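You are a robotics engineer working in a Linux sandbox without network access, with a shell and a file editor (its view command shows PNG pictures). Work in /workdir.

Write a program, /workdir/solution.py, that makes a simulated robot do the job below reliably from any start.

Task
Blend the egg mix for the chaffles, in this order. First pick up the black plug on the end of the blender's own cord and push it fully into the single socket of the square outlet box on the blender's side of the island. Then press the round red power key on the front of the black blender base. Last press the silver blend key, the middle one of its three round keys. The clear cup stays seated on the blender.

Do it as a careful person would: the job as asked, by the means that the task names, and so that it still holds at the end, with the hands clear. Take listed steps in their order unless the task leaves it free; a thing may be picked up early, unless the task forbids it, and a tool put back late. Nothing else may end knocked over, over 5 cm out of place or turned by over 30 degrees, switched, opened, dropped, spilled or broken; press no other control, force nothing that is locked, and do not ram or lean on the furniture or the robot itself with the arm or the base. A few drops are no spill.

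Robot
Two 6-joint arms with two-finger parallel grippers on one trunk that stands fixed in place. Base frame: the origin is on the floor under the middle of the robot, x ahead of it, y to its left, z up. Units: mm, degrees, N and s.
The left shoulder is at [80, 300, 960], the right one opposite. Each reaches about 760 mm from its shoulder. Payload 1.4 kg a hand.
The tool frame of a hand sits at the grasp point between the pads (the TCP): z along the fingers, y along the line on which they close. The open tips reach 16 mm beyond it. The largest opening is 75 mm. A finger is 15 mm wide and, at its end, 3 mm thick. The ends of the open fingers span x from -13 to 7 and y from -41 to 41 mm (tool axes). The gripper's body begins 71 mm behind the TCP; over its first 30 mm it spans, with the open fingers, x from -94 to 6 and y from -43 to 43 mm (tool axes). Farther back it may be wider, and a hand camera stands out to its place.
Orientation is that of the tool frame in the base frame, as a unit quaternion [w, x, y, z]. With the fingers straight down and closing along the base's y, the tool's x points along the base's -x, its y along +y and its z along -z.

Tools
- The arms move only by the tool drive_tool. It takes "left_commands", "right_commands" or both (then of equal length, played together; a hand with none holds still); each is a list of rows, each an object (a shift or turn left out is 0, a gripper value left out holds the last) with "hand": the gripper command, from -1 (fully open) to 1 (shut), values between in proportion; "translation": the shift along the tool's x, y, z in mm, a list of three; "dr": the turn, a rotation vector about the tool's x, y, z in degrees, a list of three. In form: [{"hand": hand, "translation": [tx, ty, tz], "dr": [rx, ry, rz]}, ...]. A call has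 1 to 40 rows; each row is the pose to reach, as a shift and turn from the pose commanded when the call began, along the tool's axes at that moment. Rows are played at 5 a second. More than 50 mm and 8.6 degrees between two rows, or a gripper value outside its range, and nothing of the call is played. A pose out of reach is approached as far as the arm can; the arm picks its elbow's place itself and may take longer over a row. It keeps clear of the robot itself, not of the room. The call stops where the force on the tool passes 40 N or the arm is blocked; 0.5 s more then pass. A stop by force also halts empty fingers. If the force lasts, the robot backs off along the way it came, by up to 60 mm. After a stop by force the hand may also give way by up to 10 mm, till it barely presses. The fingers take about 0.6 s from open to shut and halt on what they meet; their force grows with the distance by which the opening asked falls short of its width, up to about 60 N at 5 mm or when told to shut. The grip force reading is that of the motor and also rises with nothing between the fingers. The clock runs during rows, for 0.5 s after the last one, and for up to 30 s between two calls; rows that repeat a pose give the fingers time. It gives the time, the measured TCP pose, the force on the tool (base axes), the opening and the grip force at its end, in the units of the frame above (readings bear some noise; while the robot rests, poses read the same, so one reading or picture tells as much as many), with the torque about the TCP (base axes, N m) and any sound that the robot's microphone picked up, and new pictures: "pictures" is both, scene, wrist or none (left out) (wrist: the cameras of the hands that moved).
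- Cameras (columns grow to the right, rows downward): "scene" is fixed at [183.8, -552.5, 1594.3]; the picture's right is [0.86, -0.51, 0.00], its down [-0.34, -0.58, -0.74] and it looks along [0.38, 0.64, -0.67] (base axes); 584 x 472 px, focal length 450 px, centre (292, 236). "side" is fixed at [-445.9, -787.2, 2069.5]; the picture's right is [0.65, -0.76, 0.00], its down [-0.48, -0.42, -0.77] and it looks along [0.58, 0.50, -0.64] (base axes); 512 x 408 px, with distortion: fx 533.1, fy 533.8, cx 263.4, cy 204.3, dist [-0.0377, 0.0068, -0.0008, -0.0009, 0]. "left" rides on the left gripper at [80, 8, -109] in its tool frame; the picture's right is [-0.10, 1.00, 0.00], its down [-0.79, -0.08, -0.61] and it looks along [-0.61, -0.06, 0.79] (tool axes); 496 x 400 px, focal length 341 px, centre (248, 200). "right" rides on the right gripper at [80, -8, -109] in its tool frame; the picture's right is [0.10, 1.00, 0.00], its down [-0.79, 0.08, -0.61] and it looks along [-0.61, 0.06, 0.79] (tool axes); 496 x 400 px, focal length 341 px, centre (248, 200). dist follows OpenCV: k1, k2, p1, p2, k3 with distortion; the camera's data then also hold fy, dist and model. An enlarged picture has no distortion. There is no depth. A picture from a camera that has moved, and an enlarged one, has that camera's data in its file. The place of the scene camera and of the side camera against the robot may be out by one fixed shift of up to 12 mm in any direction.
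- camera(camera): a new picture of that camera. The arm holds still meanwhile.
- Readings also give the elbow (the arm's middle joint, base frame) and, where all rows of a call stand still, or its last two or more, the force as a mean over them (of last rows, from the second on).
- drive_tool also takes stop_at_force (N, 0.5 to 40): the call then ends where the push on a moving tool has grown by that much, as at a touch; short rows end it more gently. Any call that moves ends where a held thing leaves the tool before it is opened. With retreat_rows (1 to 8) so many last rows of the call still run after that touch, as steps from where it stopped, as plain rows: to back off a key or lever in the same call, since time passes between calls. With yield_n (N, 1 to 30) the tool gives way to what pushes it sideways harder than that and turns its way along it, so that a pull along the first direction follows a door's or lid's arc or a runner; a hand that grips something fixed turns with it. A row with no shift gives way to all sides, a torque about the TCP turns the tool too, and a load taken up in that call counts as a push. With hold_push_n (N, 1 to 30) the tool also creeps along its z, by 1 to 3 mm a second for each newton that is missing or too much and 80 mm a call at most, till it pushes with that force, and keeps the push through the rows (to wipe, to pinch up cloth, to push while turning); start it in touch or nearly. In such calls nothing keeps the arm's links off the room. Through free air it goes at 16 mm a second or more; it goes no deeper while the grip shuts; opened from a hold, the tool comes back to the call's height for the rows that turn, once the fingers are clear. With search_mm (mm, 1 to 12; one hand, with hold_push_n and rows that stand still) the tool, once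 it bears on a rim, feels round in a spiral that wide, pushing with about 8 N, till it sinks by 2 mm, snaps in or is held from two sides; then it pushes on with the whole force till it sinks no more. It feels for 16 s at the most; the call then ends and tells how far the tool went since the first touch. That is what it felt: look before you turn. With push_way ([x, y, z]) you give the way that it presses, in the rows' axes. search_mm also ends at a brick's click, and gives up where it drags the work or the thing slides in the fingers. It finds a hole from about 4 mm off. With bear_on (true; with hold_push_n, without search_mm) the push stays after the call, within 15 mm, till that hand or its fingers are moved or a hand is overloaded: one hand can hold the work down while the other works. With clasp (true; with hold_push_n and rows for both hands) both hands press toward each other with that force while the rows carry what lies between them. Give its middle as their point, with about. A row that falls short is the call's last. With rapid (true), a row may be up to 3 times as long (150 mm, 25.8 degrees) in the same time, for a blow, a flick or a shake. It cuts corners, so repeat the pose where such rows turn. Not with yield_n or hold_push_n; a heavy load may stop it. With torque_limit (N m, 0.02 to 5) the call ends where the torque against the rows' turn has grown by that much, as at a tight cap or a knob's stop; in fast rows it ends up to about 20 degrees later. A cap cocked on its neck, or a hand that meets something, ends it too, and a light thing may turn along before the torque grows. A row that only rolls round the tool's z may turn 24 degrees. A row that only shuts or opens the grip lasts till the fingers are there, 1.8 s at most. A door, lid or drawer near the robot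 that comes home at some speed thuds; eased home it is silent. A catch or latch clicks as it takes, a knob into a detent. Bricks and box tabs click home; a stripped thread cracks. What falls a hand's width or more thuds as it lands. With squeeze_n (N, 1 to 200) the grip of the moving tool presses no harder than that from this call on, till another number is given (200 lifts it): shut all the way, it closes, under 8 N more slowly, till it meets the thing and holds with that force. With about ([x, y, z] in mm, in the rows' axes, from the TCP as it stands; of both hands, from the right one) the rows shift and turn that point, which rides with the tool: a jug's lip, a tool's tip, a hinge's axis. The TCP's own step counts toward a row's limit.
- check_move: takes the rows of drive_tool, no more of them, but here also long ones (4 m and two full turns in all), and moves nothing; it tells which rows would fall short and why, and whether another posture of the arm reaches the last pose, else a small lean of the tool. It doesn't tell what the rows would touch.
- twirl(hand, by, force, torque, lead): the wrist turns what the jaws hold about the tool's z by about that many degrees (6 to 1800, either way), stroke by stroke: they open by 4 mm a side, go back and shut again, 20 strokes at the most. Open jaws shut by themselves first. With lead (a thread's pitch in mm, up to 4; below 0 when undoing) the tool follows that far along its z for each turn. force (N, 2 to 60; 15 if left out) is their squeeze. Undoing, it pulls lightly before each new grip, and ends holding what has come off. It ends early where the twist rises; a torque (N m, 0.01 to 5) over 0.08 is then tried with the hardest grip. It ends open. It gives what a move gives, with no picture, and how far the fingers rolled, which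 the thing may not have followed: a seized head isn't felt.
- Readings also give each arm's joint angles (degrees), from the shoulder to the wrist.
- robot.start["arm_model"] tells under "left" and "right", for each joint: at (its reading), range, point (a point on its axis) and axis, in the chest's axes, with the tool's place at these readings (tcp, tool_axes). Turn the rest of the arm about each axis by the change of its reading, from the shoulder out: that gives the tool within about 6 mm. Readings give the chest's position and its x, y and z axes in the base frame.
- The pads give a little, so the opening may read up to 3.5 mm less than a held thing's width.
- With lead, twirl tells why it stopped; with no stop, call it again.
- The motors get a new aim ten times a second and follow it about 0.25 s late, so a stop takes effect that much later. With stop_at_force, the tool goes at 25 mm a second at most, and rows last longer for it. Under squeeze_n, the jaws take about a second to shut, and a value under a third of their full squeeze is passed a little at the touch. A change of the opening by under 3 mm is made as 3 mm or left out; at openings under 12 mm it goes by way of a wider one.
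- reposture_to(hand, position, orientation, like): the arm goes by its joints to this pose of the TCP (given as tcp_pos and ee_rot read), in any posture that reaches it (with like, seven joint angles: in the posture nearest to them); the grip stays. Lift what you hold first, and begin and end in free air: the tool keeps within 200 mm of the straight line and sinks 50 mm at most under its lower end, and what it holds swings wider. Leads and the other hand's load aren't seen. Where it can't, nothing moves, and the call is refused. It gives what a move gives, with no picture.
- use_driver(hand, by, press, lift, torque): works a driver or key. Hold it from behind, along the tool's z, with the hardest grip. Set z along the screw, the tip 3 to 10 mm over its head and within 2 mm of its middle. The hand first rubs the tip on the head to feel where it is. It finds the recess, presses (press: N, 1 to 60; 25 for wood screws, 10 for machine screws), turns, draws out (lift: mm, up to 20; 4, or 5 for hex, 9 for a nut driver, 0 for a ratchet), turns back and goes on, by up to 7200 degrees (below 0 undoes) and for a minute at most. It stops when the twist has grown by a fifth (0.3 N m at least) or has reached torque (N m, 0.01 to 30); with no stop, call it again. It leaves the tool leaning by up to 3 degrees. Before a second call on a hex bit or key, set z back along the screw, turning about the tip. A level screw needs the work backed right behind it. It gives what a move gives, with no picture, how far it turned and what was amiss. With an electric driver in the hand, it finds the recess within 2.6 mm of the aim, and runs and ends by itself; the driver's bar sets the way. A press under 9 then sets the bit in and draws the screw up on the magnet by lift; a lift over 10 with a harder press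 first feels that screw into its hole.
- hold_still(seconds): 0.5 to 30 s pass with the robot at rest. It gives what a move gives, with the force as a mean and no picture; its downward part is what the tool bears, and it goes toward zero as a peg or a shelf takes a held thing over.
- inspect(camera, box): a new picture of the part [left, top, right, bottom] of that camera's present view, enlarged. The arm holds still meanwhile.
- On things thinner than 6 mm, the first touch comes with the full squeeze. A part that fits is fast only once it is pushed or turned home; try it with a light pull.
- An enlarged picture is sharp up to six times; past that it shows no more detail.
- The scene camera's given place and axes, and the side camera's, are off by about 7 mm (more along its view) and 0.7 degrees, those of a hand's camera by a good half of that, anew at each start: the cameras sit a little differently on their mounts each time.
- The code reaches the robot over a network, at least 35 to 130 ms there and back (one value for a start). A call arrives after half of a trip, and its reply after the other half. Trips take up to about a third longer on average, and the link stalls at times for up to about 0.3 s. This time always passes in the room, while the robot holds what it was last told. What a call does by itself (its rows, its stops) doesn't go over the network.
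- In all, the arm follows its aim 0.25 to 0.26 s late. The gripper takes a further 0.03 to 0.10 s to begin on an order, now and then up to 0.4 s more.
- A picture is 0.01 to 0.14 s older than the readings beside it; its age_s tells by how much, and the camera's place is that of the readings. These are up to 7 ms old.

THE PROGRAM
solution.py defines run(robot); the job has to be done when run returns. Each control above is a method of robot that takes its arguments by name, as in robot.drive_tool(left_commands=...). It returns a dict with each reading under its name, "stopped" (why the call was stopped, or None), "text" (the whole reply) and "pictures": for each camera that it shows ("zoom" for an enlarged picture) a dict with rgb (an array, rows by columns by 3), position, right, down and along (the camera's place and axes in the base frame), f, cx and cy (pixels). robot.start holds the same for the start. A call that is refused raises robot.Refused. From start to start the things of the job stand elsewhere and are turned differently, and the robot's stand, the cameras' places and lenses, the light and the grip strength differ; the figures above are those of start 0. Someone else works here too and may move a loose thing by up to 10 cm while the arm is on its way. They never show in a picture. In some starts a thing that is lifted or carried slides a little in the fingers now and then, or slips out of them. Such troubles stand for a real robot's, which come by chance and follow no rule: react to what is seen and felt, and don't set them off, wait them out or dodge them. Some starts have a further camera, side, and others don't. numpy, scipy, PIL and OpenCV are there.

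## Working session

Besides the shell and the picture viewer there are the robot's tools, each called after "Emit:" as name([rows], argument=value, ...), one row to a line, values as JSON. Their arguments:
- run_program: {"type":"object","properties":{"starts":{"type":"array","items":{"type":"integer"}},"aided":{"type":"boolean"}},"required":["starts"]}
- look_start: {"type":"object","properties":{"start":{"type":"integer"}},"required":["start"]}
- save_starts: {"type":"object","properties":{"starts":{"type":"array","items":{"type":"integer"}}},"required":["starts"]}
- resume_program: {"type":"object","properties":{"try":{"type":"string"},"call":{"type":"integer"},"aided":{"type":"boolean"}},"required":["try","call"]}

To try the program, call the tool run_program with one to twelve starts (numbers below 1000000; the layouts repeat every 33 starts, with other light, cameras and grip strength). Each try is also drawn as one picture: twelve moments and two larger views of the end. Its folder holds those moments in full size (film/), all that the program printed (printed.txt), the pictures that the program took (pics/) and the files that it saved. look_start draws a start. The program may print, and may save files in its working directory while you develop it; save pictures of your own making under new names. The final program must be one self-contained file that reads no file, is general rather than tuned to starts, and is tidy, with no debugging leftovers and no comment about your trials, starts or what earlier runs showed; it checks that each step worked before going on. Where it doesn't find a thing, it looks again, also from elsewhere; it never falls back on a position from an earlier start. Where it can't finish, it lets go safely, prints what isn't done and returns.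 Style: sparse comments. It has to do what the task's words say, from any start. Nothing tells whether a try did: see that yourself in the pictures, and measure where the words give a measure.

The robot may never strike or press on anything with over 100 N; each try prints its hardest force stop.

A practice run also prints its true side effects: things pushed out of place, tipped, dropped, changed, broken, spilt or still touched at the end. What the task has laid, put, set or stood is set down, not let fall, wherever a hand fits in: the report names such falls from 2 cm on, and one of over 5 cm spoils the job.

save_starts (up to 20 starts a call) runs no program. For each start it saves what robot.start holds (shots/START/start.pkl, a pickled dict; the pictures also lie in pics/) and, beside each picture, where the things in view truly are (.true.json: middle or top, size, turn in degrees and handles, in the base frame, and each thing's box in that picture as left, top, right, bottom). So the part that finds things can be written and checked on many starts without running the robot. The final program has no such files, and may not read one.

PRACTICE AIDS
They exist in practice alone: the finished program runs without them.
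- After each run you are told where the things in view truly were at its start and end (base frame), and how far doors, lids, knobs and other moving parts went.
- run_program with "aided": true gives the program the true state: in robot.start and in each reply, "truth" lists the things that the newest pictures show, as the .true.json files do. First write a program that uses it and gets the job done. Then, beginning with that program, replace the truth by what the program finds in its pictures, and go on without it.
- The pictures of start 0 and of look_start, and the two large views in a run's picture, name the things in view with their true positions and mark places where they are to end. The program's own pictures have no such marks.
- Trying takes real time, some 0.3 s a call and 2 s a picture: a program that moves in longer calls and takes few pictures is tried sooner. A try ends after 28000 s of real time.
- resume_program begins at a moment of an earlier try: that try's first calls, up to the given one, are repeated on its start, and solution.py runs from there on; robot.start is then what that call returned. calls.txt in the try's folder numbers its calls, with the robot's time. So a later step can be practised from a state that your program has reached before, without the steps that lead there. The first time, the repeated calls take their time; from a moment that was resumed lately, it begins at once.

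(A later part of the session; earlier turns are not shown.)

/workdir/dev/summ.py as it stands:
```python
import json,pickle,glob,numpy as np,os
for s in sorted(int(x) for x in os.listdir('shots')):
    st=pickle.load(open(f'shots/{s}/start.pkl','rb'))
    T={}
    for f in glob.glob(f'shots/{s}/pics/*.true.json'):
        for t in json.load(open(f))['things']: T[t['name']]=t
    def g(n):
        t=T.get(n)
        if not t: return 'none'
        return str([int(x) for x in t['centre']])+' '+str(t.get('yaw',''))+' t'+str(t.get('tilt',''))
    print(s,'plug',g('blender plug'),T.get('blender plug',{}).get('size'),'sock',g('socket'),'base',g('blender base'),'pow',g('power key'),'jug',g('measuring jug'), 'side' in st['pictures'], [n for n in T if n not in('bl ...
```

View /workdir/view/m0.png

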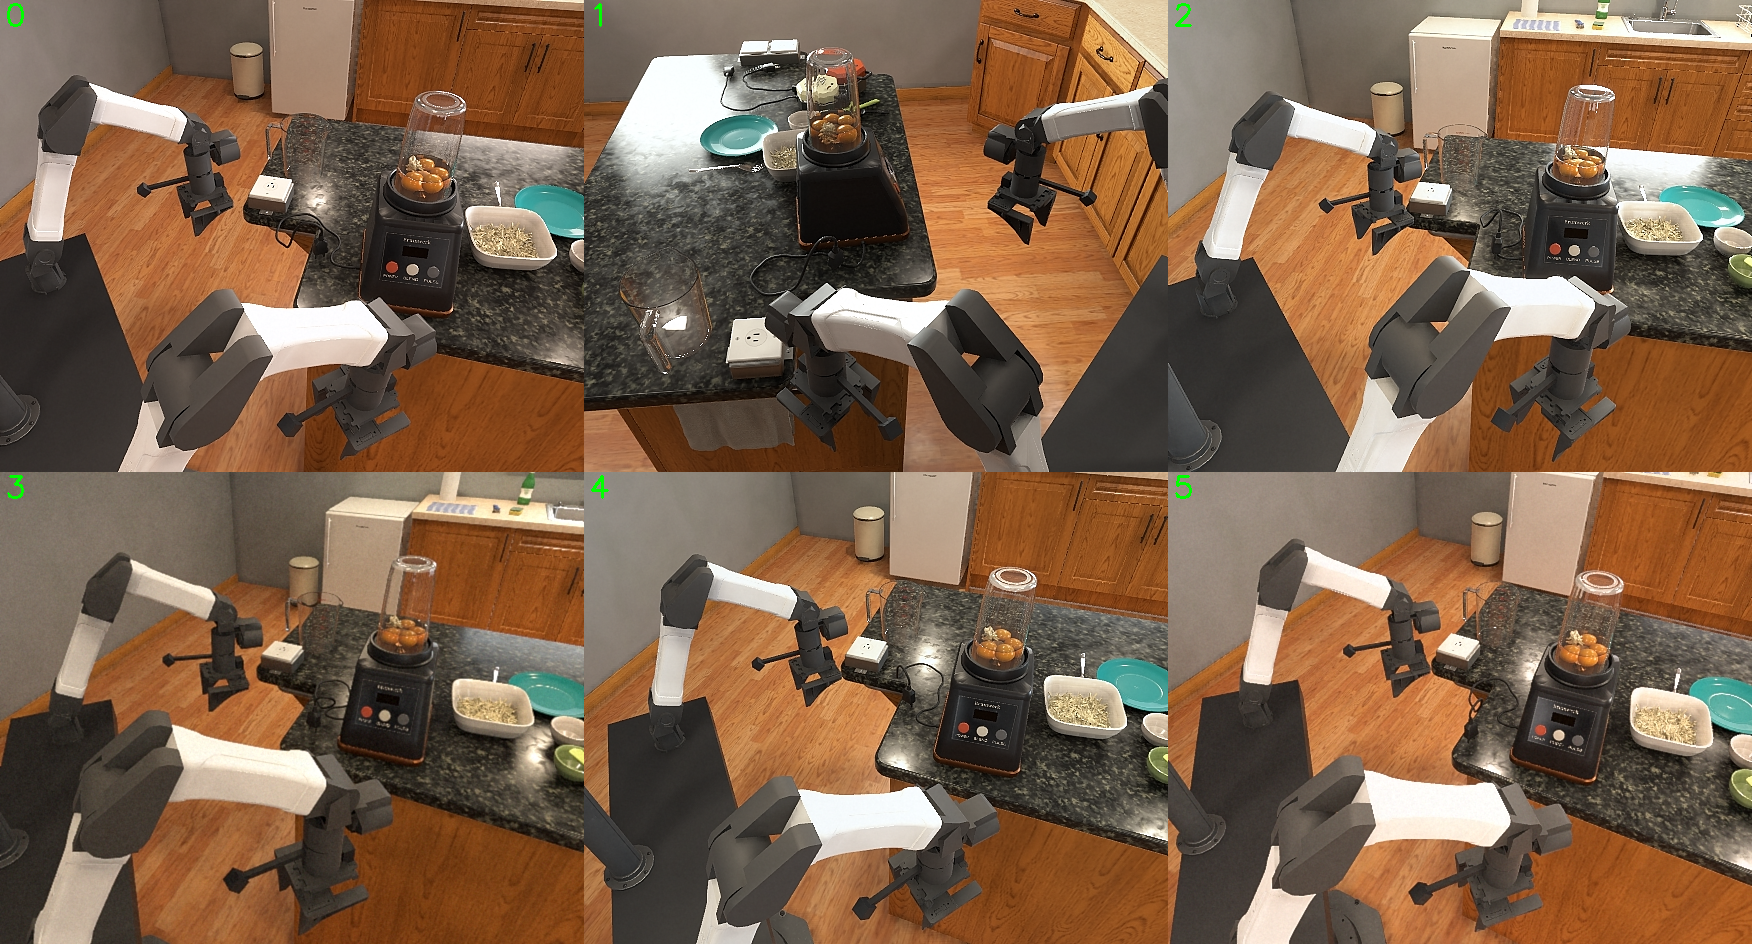

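View /workdir/view/m2.png

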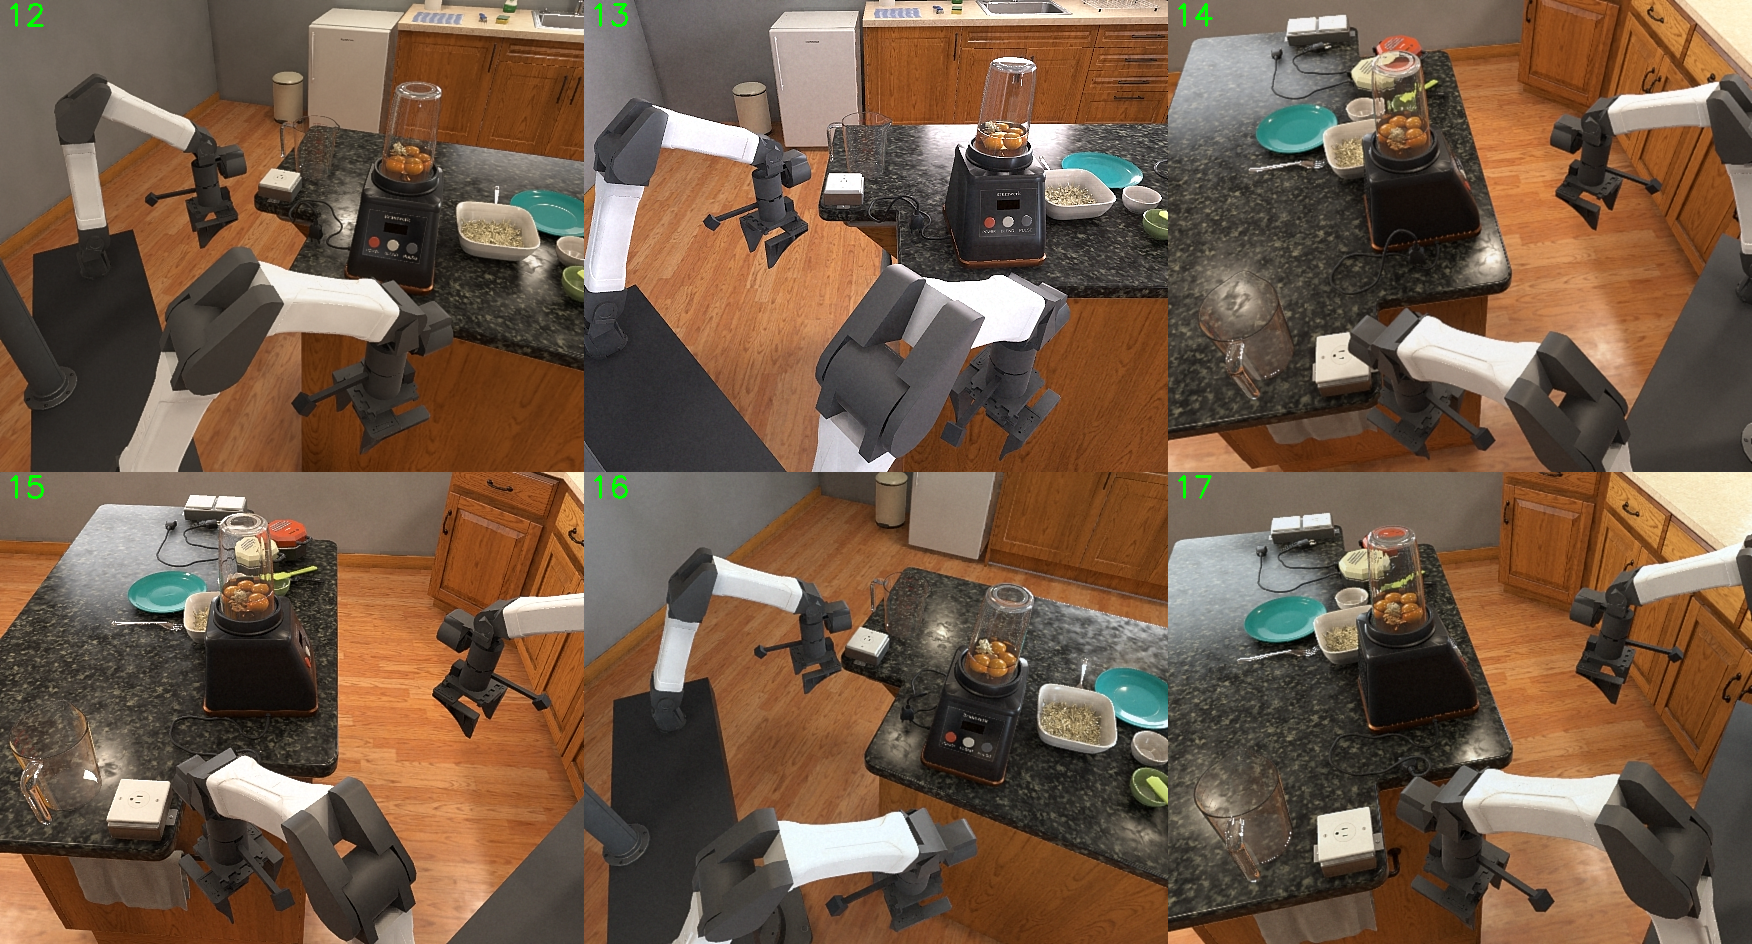

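View /workdir/view/m3.png

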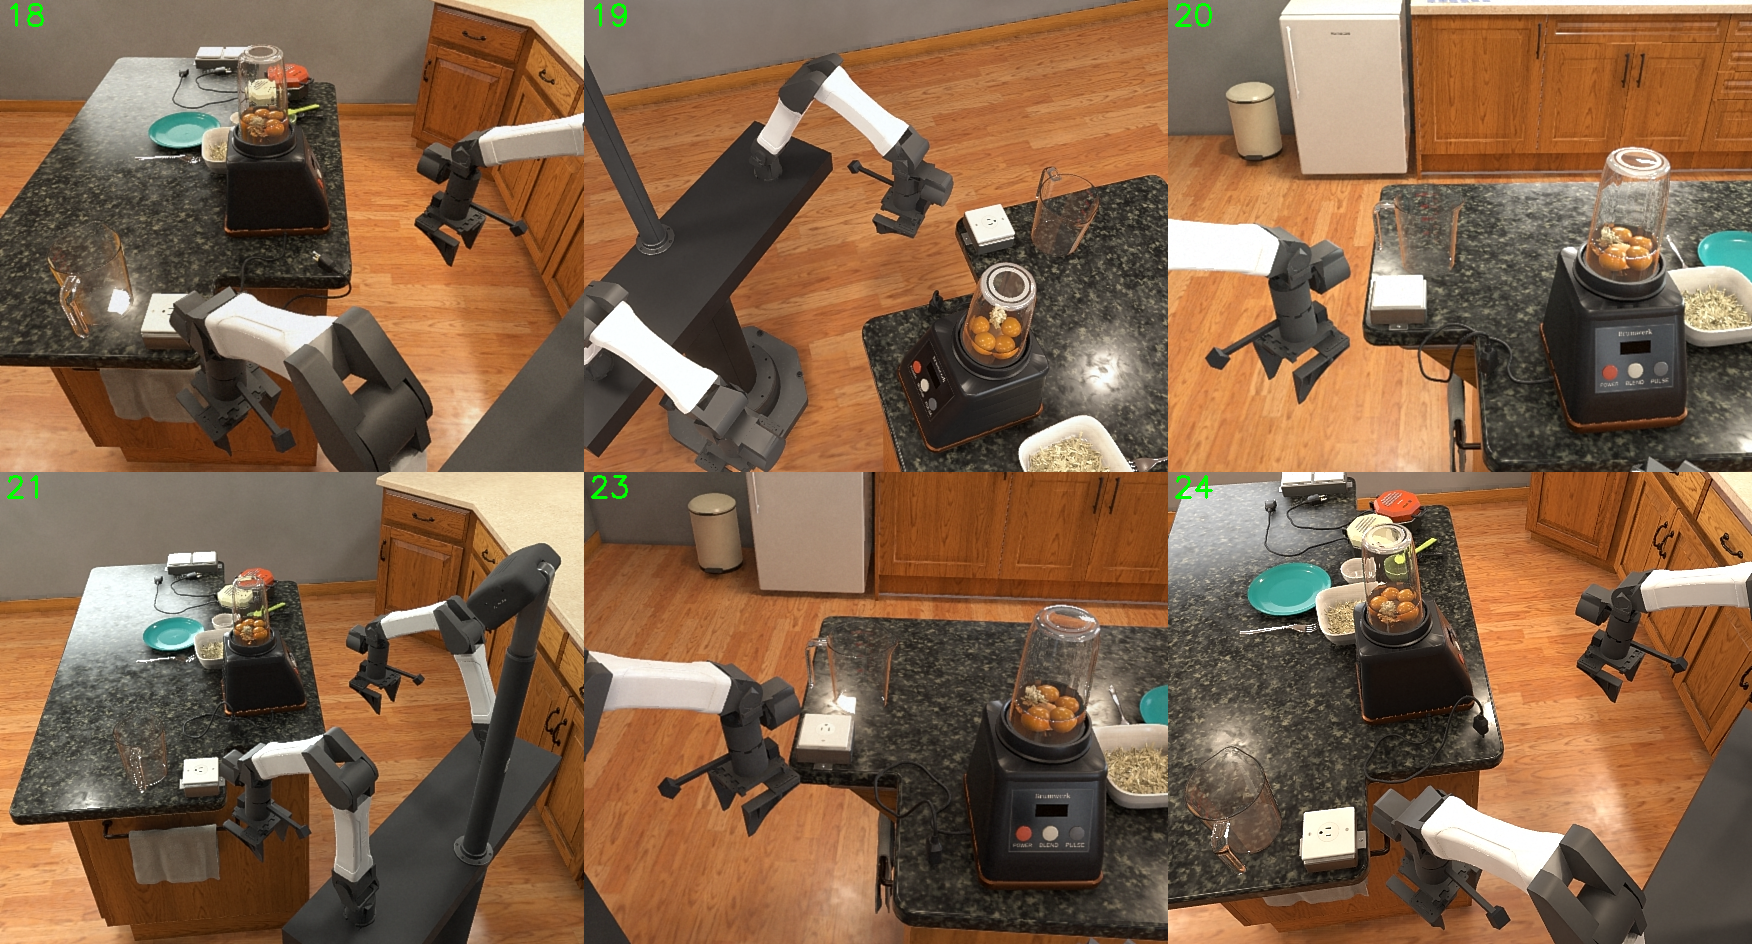

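```bash
cd /workdir; pip list 2>/dev/null | head -50; which gcc g++ cc; cat > solution.py <<'E'
import numpy as np, cv2, os, sys
def proj(p,X):
    d=np.array(X)-p['position']
    z=d@p['along']
    return np.array([p['cx']+p['f']*(d@p['right'])/z,p['cy']+p['f']*(d@p['down'])/z])
def run(robot):
    print(os.getcwd(), os.listdir('.'), os.path.exists('/workdir/dev/summ.py'), sys.version)
    s=robot.start
    print(s['truth'])
    T={t['name']:t for t in s['truth']} if isinstance(s['truth'],list) else None
    for cam in ('scene','side'):
        p=s['pictures'][cam]
        H,W=p['rgb'].shape[:2]
        for n in ('blender plug','socket','blend key'):
            if n not in T: continue
            u=proj(p,T[n]['centre'])
            w,h=W/12,H/12
            r=robot.inspect(camera=cam,box=[int(u[0]-w),int(u[1]-h),int(u[0]+w),int(u[1]+h)])
            z=r['pictures']['zoom']
            print(cam,n,{k:(v.shape if k=='rgb' else v) for k,v in z.items()})
    print(r.keys()); print(r['text'])
E
```

```text
which: no gcc in (/usr/local/sbin:/usr/local/bin:/usr/sbin:/usr/bin:/sbin:/bin)
which: no g++ in (/usr/local/sbin:/usr/local/bin:/usr/sbin:/usr/bin:/sbin:/bin)
which: no cc in (/usr/local/sbin:/usr/local/bin:/usr/sbin:/usr/bin:/sbin:/bin)
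```

Emit:
run_program(starts=[1,18], aided=true)

```text
start 1: the program ran to its end; ended at 0 s after 6 calls; force stops 0; side effects: none; picture: runs/003_start1/film.png
truly, at the start (base frame, mm): blender plug middle [625.0, 89.0, 947.0], turned -90.0 degrees; socket middle [589.0, 313.0, 948.0], turned 135.0 degrees; power key middle [620.0, -86.0, 1016.0], slid to -0.0 (shut 0.0, open 2.0); blend key middle [647.0, -110.0, 1016.0], slid to -0.0 (shut 0.0, open 2.0); blender cord middle [667.0, 132.0, 937.0]; measuring jug middle [712.0, 387.0, 986.0], turned 135.0 degrees; pulse key middle [674.0, -134.0, 1016.0], slid to -0.0 (shut 0.0, open 2.0); blender base middle [704.0, -38.0, 1020.0], turned 139.0 degrees
truly, at the end (base frame, mm): blender plug middle [625.0, 89.0, 947.0], turned -90.0 degrees; socket middle [589.0, 313.0, 948.0], turned 135.0 degrees; power key middle [620.0, -86.0, 1016.0], slid to -0.0 (shut 0.0, open 2.0); blend key middle [647.0, -110.0, 1016.0], slid to -0.0 (shut 0.0, open 2.0); blender cord middle [667.0, 132.0, 937.0]; measuring jug middle [712.0, 387.0, 986.0], turned 135.0 degrees; pulse key middle [674.0, -134.0, 1016.0], slid to -0.0 (shut 0.0, open 2.0); blender base middle [704.0, -38.0, 1020.0], turned 139.0 degrees
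truly, parts that move: power key slides from 0 (shut) to 2 (open) mm: -0 at the start, -0 to -0 on the way, -0 at the end; blend key slides from 0 (shut) to 2 (open) mm: -0 at the start, -0 to -0 on the way, -0 at the end; pulse key slides from 0 (shut) to 2 (open) mm: -0 at the start, -0 to -0 on the way, -0 at the end
 'shut_open': [0.0, 2.0]}, {'name': 'blender cord', 'centre': [667.0, 132.0, 937.0], 'corners': [[601.0, 49.0, 918.0], [625.0, 11.0, 927.0], [749.0, 165.0, 918.0], [694.0, 225.0, 918.0]], 'top_z': 1015.0}, {'name': 'measuring jug', 'centre': [712.0, 387.0, 986.0], 'size': [173.0, 120.0, 145.0], 'yaw': 135.0, 'tilt': 0, 'foot_top_z': [914.0, 1059.0], 'handles': [[655.0, 444.0, 994.0]]}, {'name': 'pulse key', 'centre': [674.0, -134.0, 1016.0], 'handles': [[673.0, -135.0, 1017.0]], 'moves': 'slides', 'axis': [0.6, 0.69, -0.4], 'now': -0.0, 'shut_open': [0.0, 2.0]}, {'name': 'blender base', 'centre': [704.0, -38.0, 1020.0], 'size': [186.0, 229.0, 212.0], 'yaw': 139.0, 'tilt': 0, 'foot_top_z': [914.0, 1126.0]}]
scene blender plug {'position': array([  95.2,  567.2, 1651. ]), 'right': array([-0.7597, -0.6503,  0.    ]), 'down': array([-0.4393,  0.5132, -0.7373]), 'along': array([ 0.4795, -0.5602, -0.6755]), 'f': 3156.8, 'cx': 584.0, 'cy': 107.9, 'age_s': 0.054, 'rgb': (472, 584, 3)}
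scene socket {'position': array([  95.2,  567.2, 1651. ]), 'right': array([-0.7597, -0.6503,  0.    ]), 'down': array([-0.4393,  0.5132, -0.7373]), 'along': array([ 0.4795, -0.5602, -0.6755]), 'f': 3165.0, 'cx': 1071.7, 'cy': -394.3, 'age_s': 0.024, 'rgb': (472, 584, 3)}
scene blend key {'position': array([  95.2,  567.2, 1651. ]), 'right': array([-0.7597, -0.6503,  0.    ]), 'down': array([-0.4393,  0.5132, -0.7373]), 'along': array([ 0.4795, -0.5602, -0.6755]), 'f': 3156.8, 'cx': 232.4, 'cy': 596.5, 'age_s': 0.041, 'rgb': (472, 584, 3)}
side blender plug {'position': array([ 107.4, -471.4, 1650.4]), 'right': array([ 0.8052, -0.5931,  0.    ]), 'down': array([-0.4179, -0.5674, -0.7096]), 'along': array([ 0.4208,  0.5713, -0.7047]), 'f': 2258.2, 'cx': 74.5, 'cy': 284.4, 'age_s': 0.031, 'rgb': (410, 512, 3)}
side socket {'position': array([ 107.4, -471.4, 1650.4]), 'right': array([ 0.8052, -0.5931,  0.    ]), 'down': array([-0.4179, -0.5674, -0.7096]), 'along': array([ 0.4208,  0.5713, -0.7047]), 'f': 2258.2, 'cx': 411.7, 'cy': 501.1, 'age_s': 0.047, 'rgb': (410, 512, 3)}
side blend key {'position': array([ 107.4, -471.4, 1650.4]), 'right': array([ 0.8052, -0.5931,  0.    ]), 'down': array([-0.4179, -0.5674, -0.7096]), 'along': array([ 0.4208,  0.5713, -0.7047]), 'f': 2216.1, 'cx': -299.0, 'cy': 158.8, 'age_s': 0.041, 'rgb': (410, 512, 3)}
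dict_keys(['stopped', 'text', '5.90 times; it has an f, cx and cy of its own', 'truth', 'pictures'])
5.90 times; it has an f, cx and cy of its own

start 18: the program ran to its end; ended at 0 s after 6 calls; force stops 0; side effects: none; picture: runs/003_start18/film.png
truly, at the start (base frame, mm): blender plug middle [540.0, -25.0, 929.0], turned 129.0 degrees; socket middle [624.0, 278.0, 948.0], turned 135.0 degrees; power key middle [655.0, -122.0, 1016.0], slid to -0.0 (shut 0.0, open 2.0); blend key middle [682.0, -145.0, 1016.0], slid to -0.0 (shut 0.0, open 2.0); blender cord middle [583.0, 52.0, 879.0]; pulse key middle [710.0, -169.0, 1016.0], slid to -0.0 (shut 0.0, open 2.0); measuring jug middle [747.0, 351.0, 986.0], turned 135.0 degrees; blender base middle [740.0, -74.0, 1020.0], turned 139.0 degrees
truly, at the end (base frame, mm): blender plug middle [540.0, -25.0, 929.0], turned 129.0 degrees; socket middle [624.0, 278.0, 948.0], turned 135.0 degrees; power key middle [655.0, -122.0, 1016.0], slid to -0.0 (shut 0.0, open 2.0); blend key middle [682.0, -145.0, 1016.0], slid to -0.0 (shut 0.0, open 2.0); blender cord middle [583.0, 52.0, 879.0]; pulse key middle [710.0, -169.0, 1016.0], slid to -0.0 (shut 0.0, open 2.0); measuring jug middle [747.0, 351.0, 986.0], turned 135.0 degrees; blender base middle [740.0, -74.0, 1020.0], turned 139.0 degrees
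truly, parts that move: power key slides from 0 (shut) to 2 (open) mm: -0 at the start, -0 to -0 on the way, -0 at the end; blend key slides from 0 (shut) to 2 (open) mm: -0 at the start, -0 to -0 on the way, -0 at the end; pulse key slides from 0 (shut) to 2 (open) mm: -0 at the start, -0 to -0 on the way, -0 at the end
, 'shut_open': [0.0, 2.0]}, {'name': 'blender cord', 'centre': [583.0, 52.0, 879.0], 'corners': [[478.0, -29.0, 907.0], [660.0, -25.0, 927.0], [614.0, 144.0, 881.0], [598.0, 145.0, 851.0]], 'top_z': 929.0}, {'name': 'pulse key', 'centre': [710.0, -169.0, 1016.0], 'handles': [[708.0, -171.0, 1017.0]], 'moves': 'slides', 'axis': [0.6, 0.69, -0.4], 'now': -0.0, 'shut_open': [0.0, 2.0]}, {'name': 'measuring jug', 'centre': [747.0, 351.0, 986.0], 'size': [173.0, 120.0, 145.0], 'yaw': 135.0, 'tilt': 0, 'foot_top_z': [914.0, 1059.0], 'handles': [[691.0, 408.0, 994.0]]}, {'name': 'blender base', 'centre': [740.0, -74.0, 1020.0], 'size': [186.0, 229.0, 212.0], 'yaw': 139.0, 'tilt': 0, 'foot_top_z': [914.0, 1126.0]}]
scene blender plug {'position': array([  74.7,  505.5, 1609.6]), 'right': array([-0.6911, -0.7227,  0.    ]), 'down': array([-0.4765,  0.4557, -0.7519]), 'along': array([ 0.5434, -0.5197, -0.6593]), 'f': 2976.4, 'cx': 108.4, 'cy': 91.5, 'age_s': 0.108, 'rgb': (472, 584, 3)}
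scene socket {'position': array([  74.7,  505.5, 1609.6]), 'right': array([-0.6911, -0.7227,  0.    ]), 'down': array([-0.4765,  0.4557, -0.7519]), 'along': array([ 0.5434, -0.5197, -0.6593]), 'f': 2976.4, 'cx': 1047.6, 'cy': -221.6, 'age_s': 0.111, 'rgb': (472, 584, 3)}
scene blend key {'position': array([  74.7,  505.5, 1609.6]), 'right': array([-0.6911, -0.7227,  0.    ]), 'down': array([-0.4765,  0.4557, -0.7519]), 'along': array([ 0.5434, -0.5197, -0.6593]), 'f': 2946.1, 'cx': 154.9, 'cy': 626.3, 'age_s': 0.104, 'rgb': (472, 584, 3)}
side blender plug {'position': array([ 213.4, -484.4, 1670.8]), 'right': array([ 0.8446, -0.5353,  0.    ]), 'down': array([-0.3975, -0.6272, -0.6698]), 'along': array([ 0.3585,  0.5657, -0.7426]), 'f': 2175.8, 'cx': 188.9, 'cy': 20.0, 'age_s': 0.056, 'rgb': (410, 512, 3)}
side socket {'position': array([ 213.4, -484.4, 1670.8]), 'right': array([ 0.8446, -0.5353,  0.    ]), 'down': array([-0.3975, -0.6272, -0.6698]), 'along': array([ 0.3585,  0.5657, -0.7426]), 'f': 2152.1, 'cx': 377.4, 'cy': 509.7, 'age_s': 0.049, 'rgb': (410, 512, 3)}
side blend key {'position': array([ 213.4, -484.4, 1670.8]), 'right': array([ 0.8446, -0.5353,  0.    ]), 'down': array([-0.3975, -0.6272, -0.6698]), 'along': array([ 0.3585,  0.5657, -0.7426]), 'f': 2158.5, 'cx': -290.1, 'cy': 104.3, 'age_s': 0.099, 'rgb': (410, 512, 3)}
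dict_keys(['stopped', 'text', '5.96 times; it has an f, cx and cy of its own', 'truth', 'pictures'])
5.96 times; it has an f, cx and cy of its own
```

```bash
cd /workdir; ls -R runs/003_start1; head -c 600 runs/003_start1/printed.txt; cat runs/003_start1/calls.txt; cat > dev/grid.py <<'E'
import sys,cv2,numpy as np
def grid(files,out,cols=3,gamma=1.0,scale=1.0):
    ims=[]
    for f in files:
        im=cv2.imread(f) if isinstance(f,str) else f
        if gamma!=1: im=(255*(im/255.)**gamma).astype(np.uint8)
        if scale!=1: im=cv2.resize(im,None,fx=scale,fy=scale,interpolation=cv2.INTER_AREA if scale<1 else cv2.INTER_CUBIC)
        if isinstance(f,str): cv2.putText(im,f.split('/')[-1][:-4],(3,12),0,0.45,(0,255,0),1)
        ims.append(im)
    H=max(i.shape[0] for i in ims);W=max(i.shape[1] for i in ims)
    ims=[cv2.copyMakeBorder(i,0,H-i.shape[0],0,W-i.shape[1],0) for i in ims]
    while len(ims)%cols: ims.append(ims[0]*0)
    cv2.imwrite(out,np.vstack([np.hstack(ims[k:k+cols]) for k in range(0,len(ims),cols)]))
if __name__=='__main__':
    grid(sys.argv[5:],sys.argv[1],int(sys.argv[2]),float(sys.argv[3]),float(sys.argv[4]))
E
python3 dev/grid.py view/a.png 3 0.7 1 runs/003_start1/pics/*zoom*.png;  python3 dev/grid.py view/b.png 3 0.7 1 runs/003_start18/pics/*zoom*.png
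```

```text
runs/003_start1:
calls.txt
film
film.png
pics
printed.txt
solution.py

runs/003_start1/film:
00_0s.png
01_0s.png
02_0s.png
03_0s.png
04_0s.png
05_0s.png
06_0s.png
07_0s.png
08_0s.png
09_0s.png
10_0s.png
11_0s.png

runs/003_start1/pics:
000_left.json
000_left.png
000_right.json
000_right.png
000_scene.json
000_scene.png
000_side.json
000_side.png
001_zoom.json
001_zoom.png
002_zoom.json
002_zoom.png
003_zoom.json
003_zoom.png
004_zoom.json
004_zoom.png
005_zoom.json
005_zoom.png
006_zoom.json
006_zoom.png
/workdir/runs/003_start1 ['.link', 'solution.py', 'printed.txt', 'pics'] True 3.13.15 (main, Aug  5 2026, 12:25:43) [GCC 15.3.0]
[{'name': 'blender plug', 'centre': [625.0, 89.0, 947.0], 'size': [32.0, 20.0, 67.0], 'yaw': -90.0, 'tilt': 3, 'foot_top_z': [913.0, 981.0]}, {'name': 'socket', 'centre': [589.0, 313.0, 948.0], 'size': [84.0, 84.0, 22.0], 'yaw': 135.0, 'tilt': 0, 'foot_top_z': [937.0, 959.0]}, {'name': 'power key', 'centre': [620.0, -86.0, 1016.0], 'handles': [[618.0, -88.0, 1017.0]], 'moves': 'slides', 'axis': [0.6, 0.69, -0.4], 'now': -0.0, 'shut_open': [0.0, 2.0]}, {'name': 'blend1 0.1 s inspect
2 0.1 s inspect
3 0.2 s inspect
4 0.2 s inspect
5 0.3 s inspect
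6 0.3 s inspect
```

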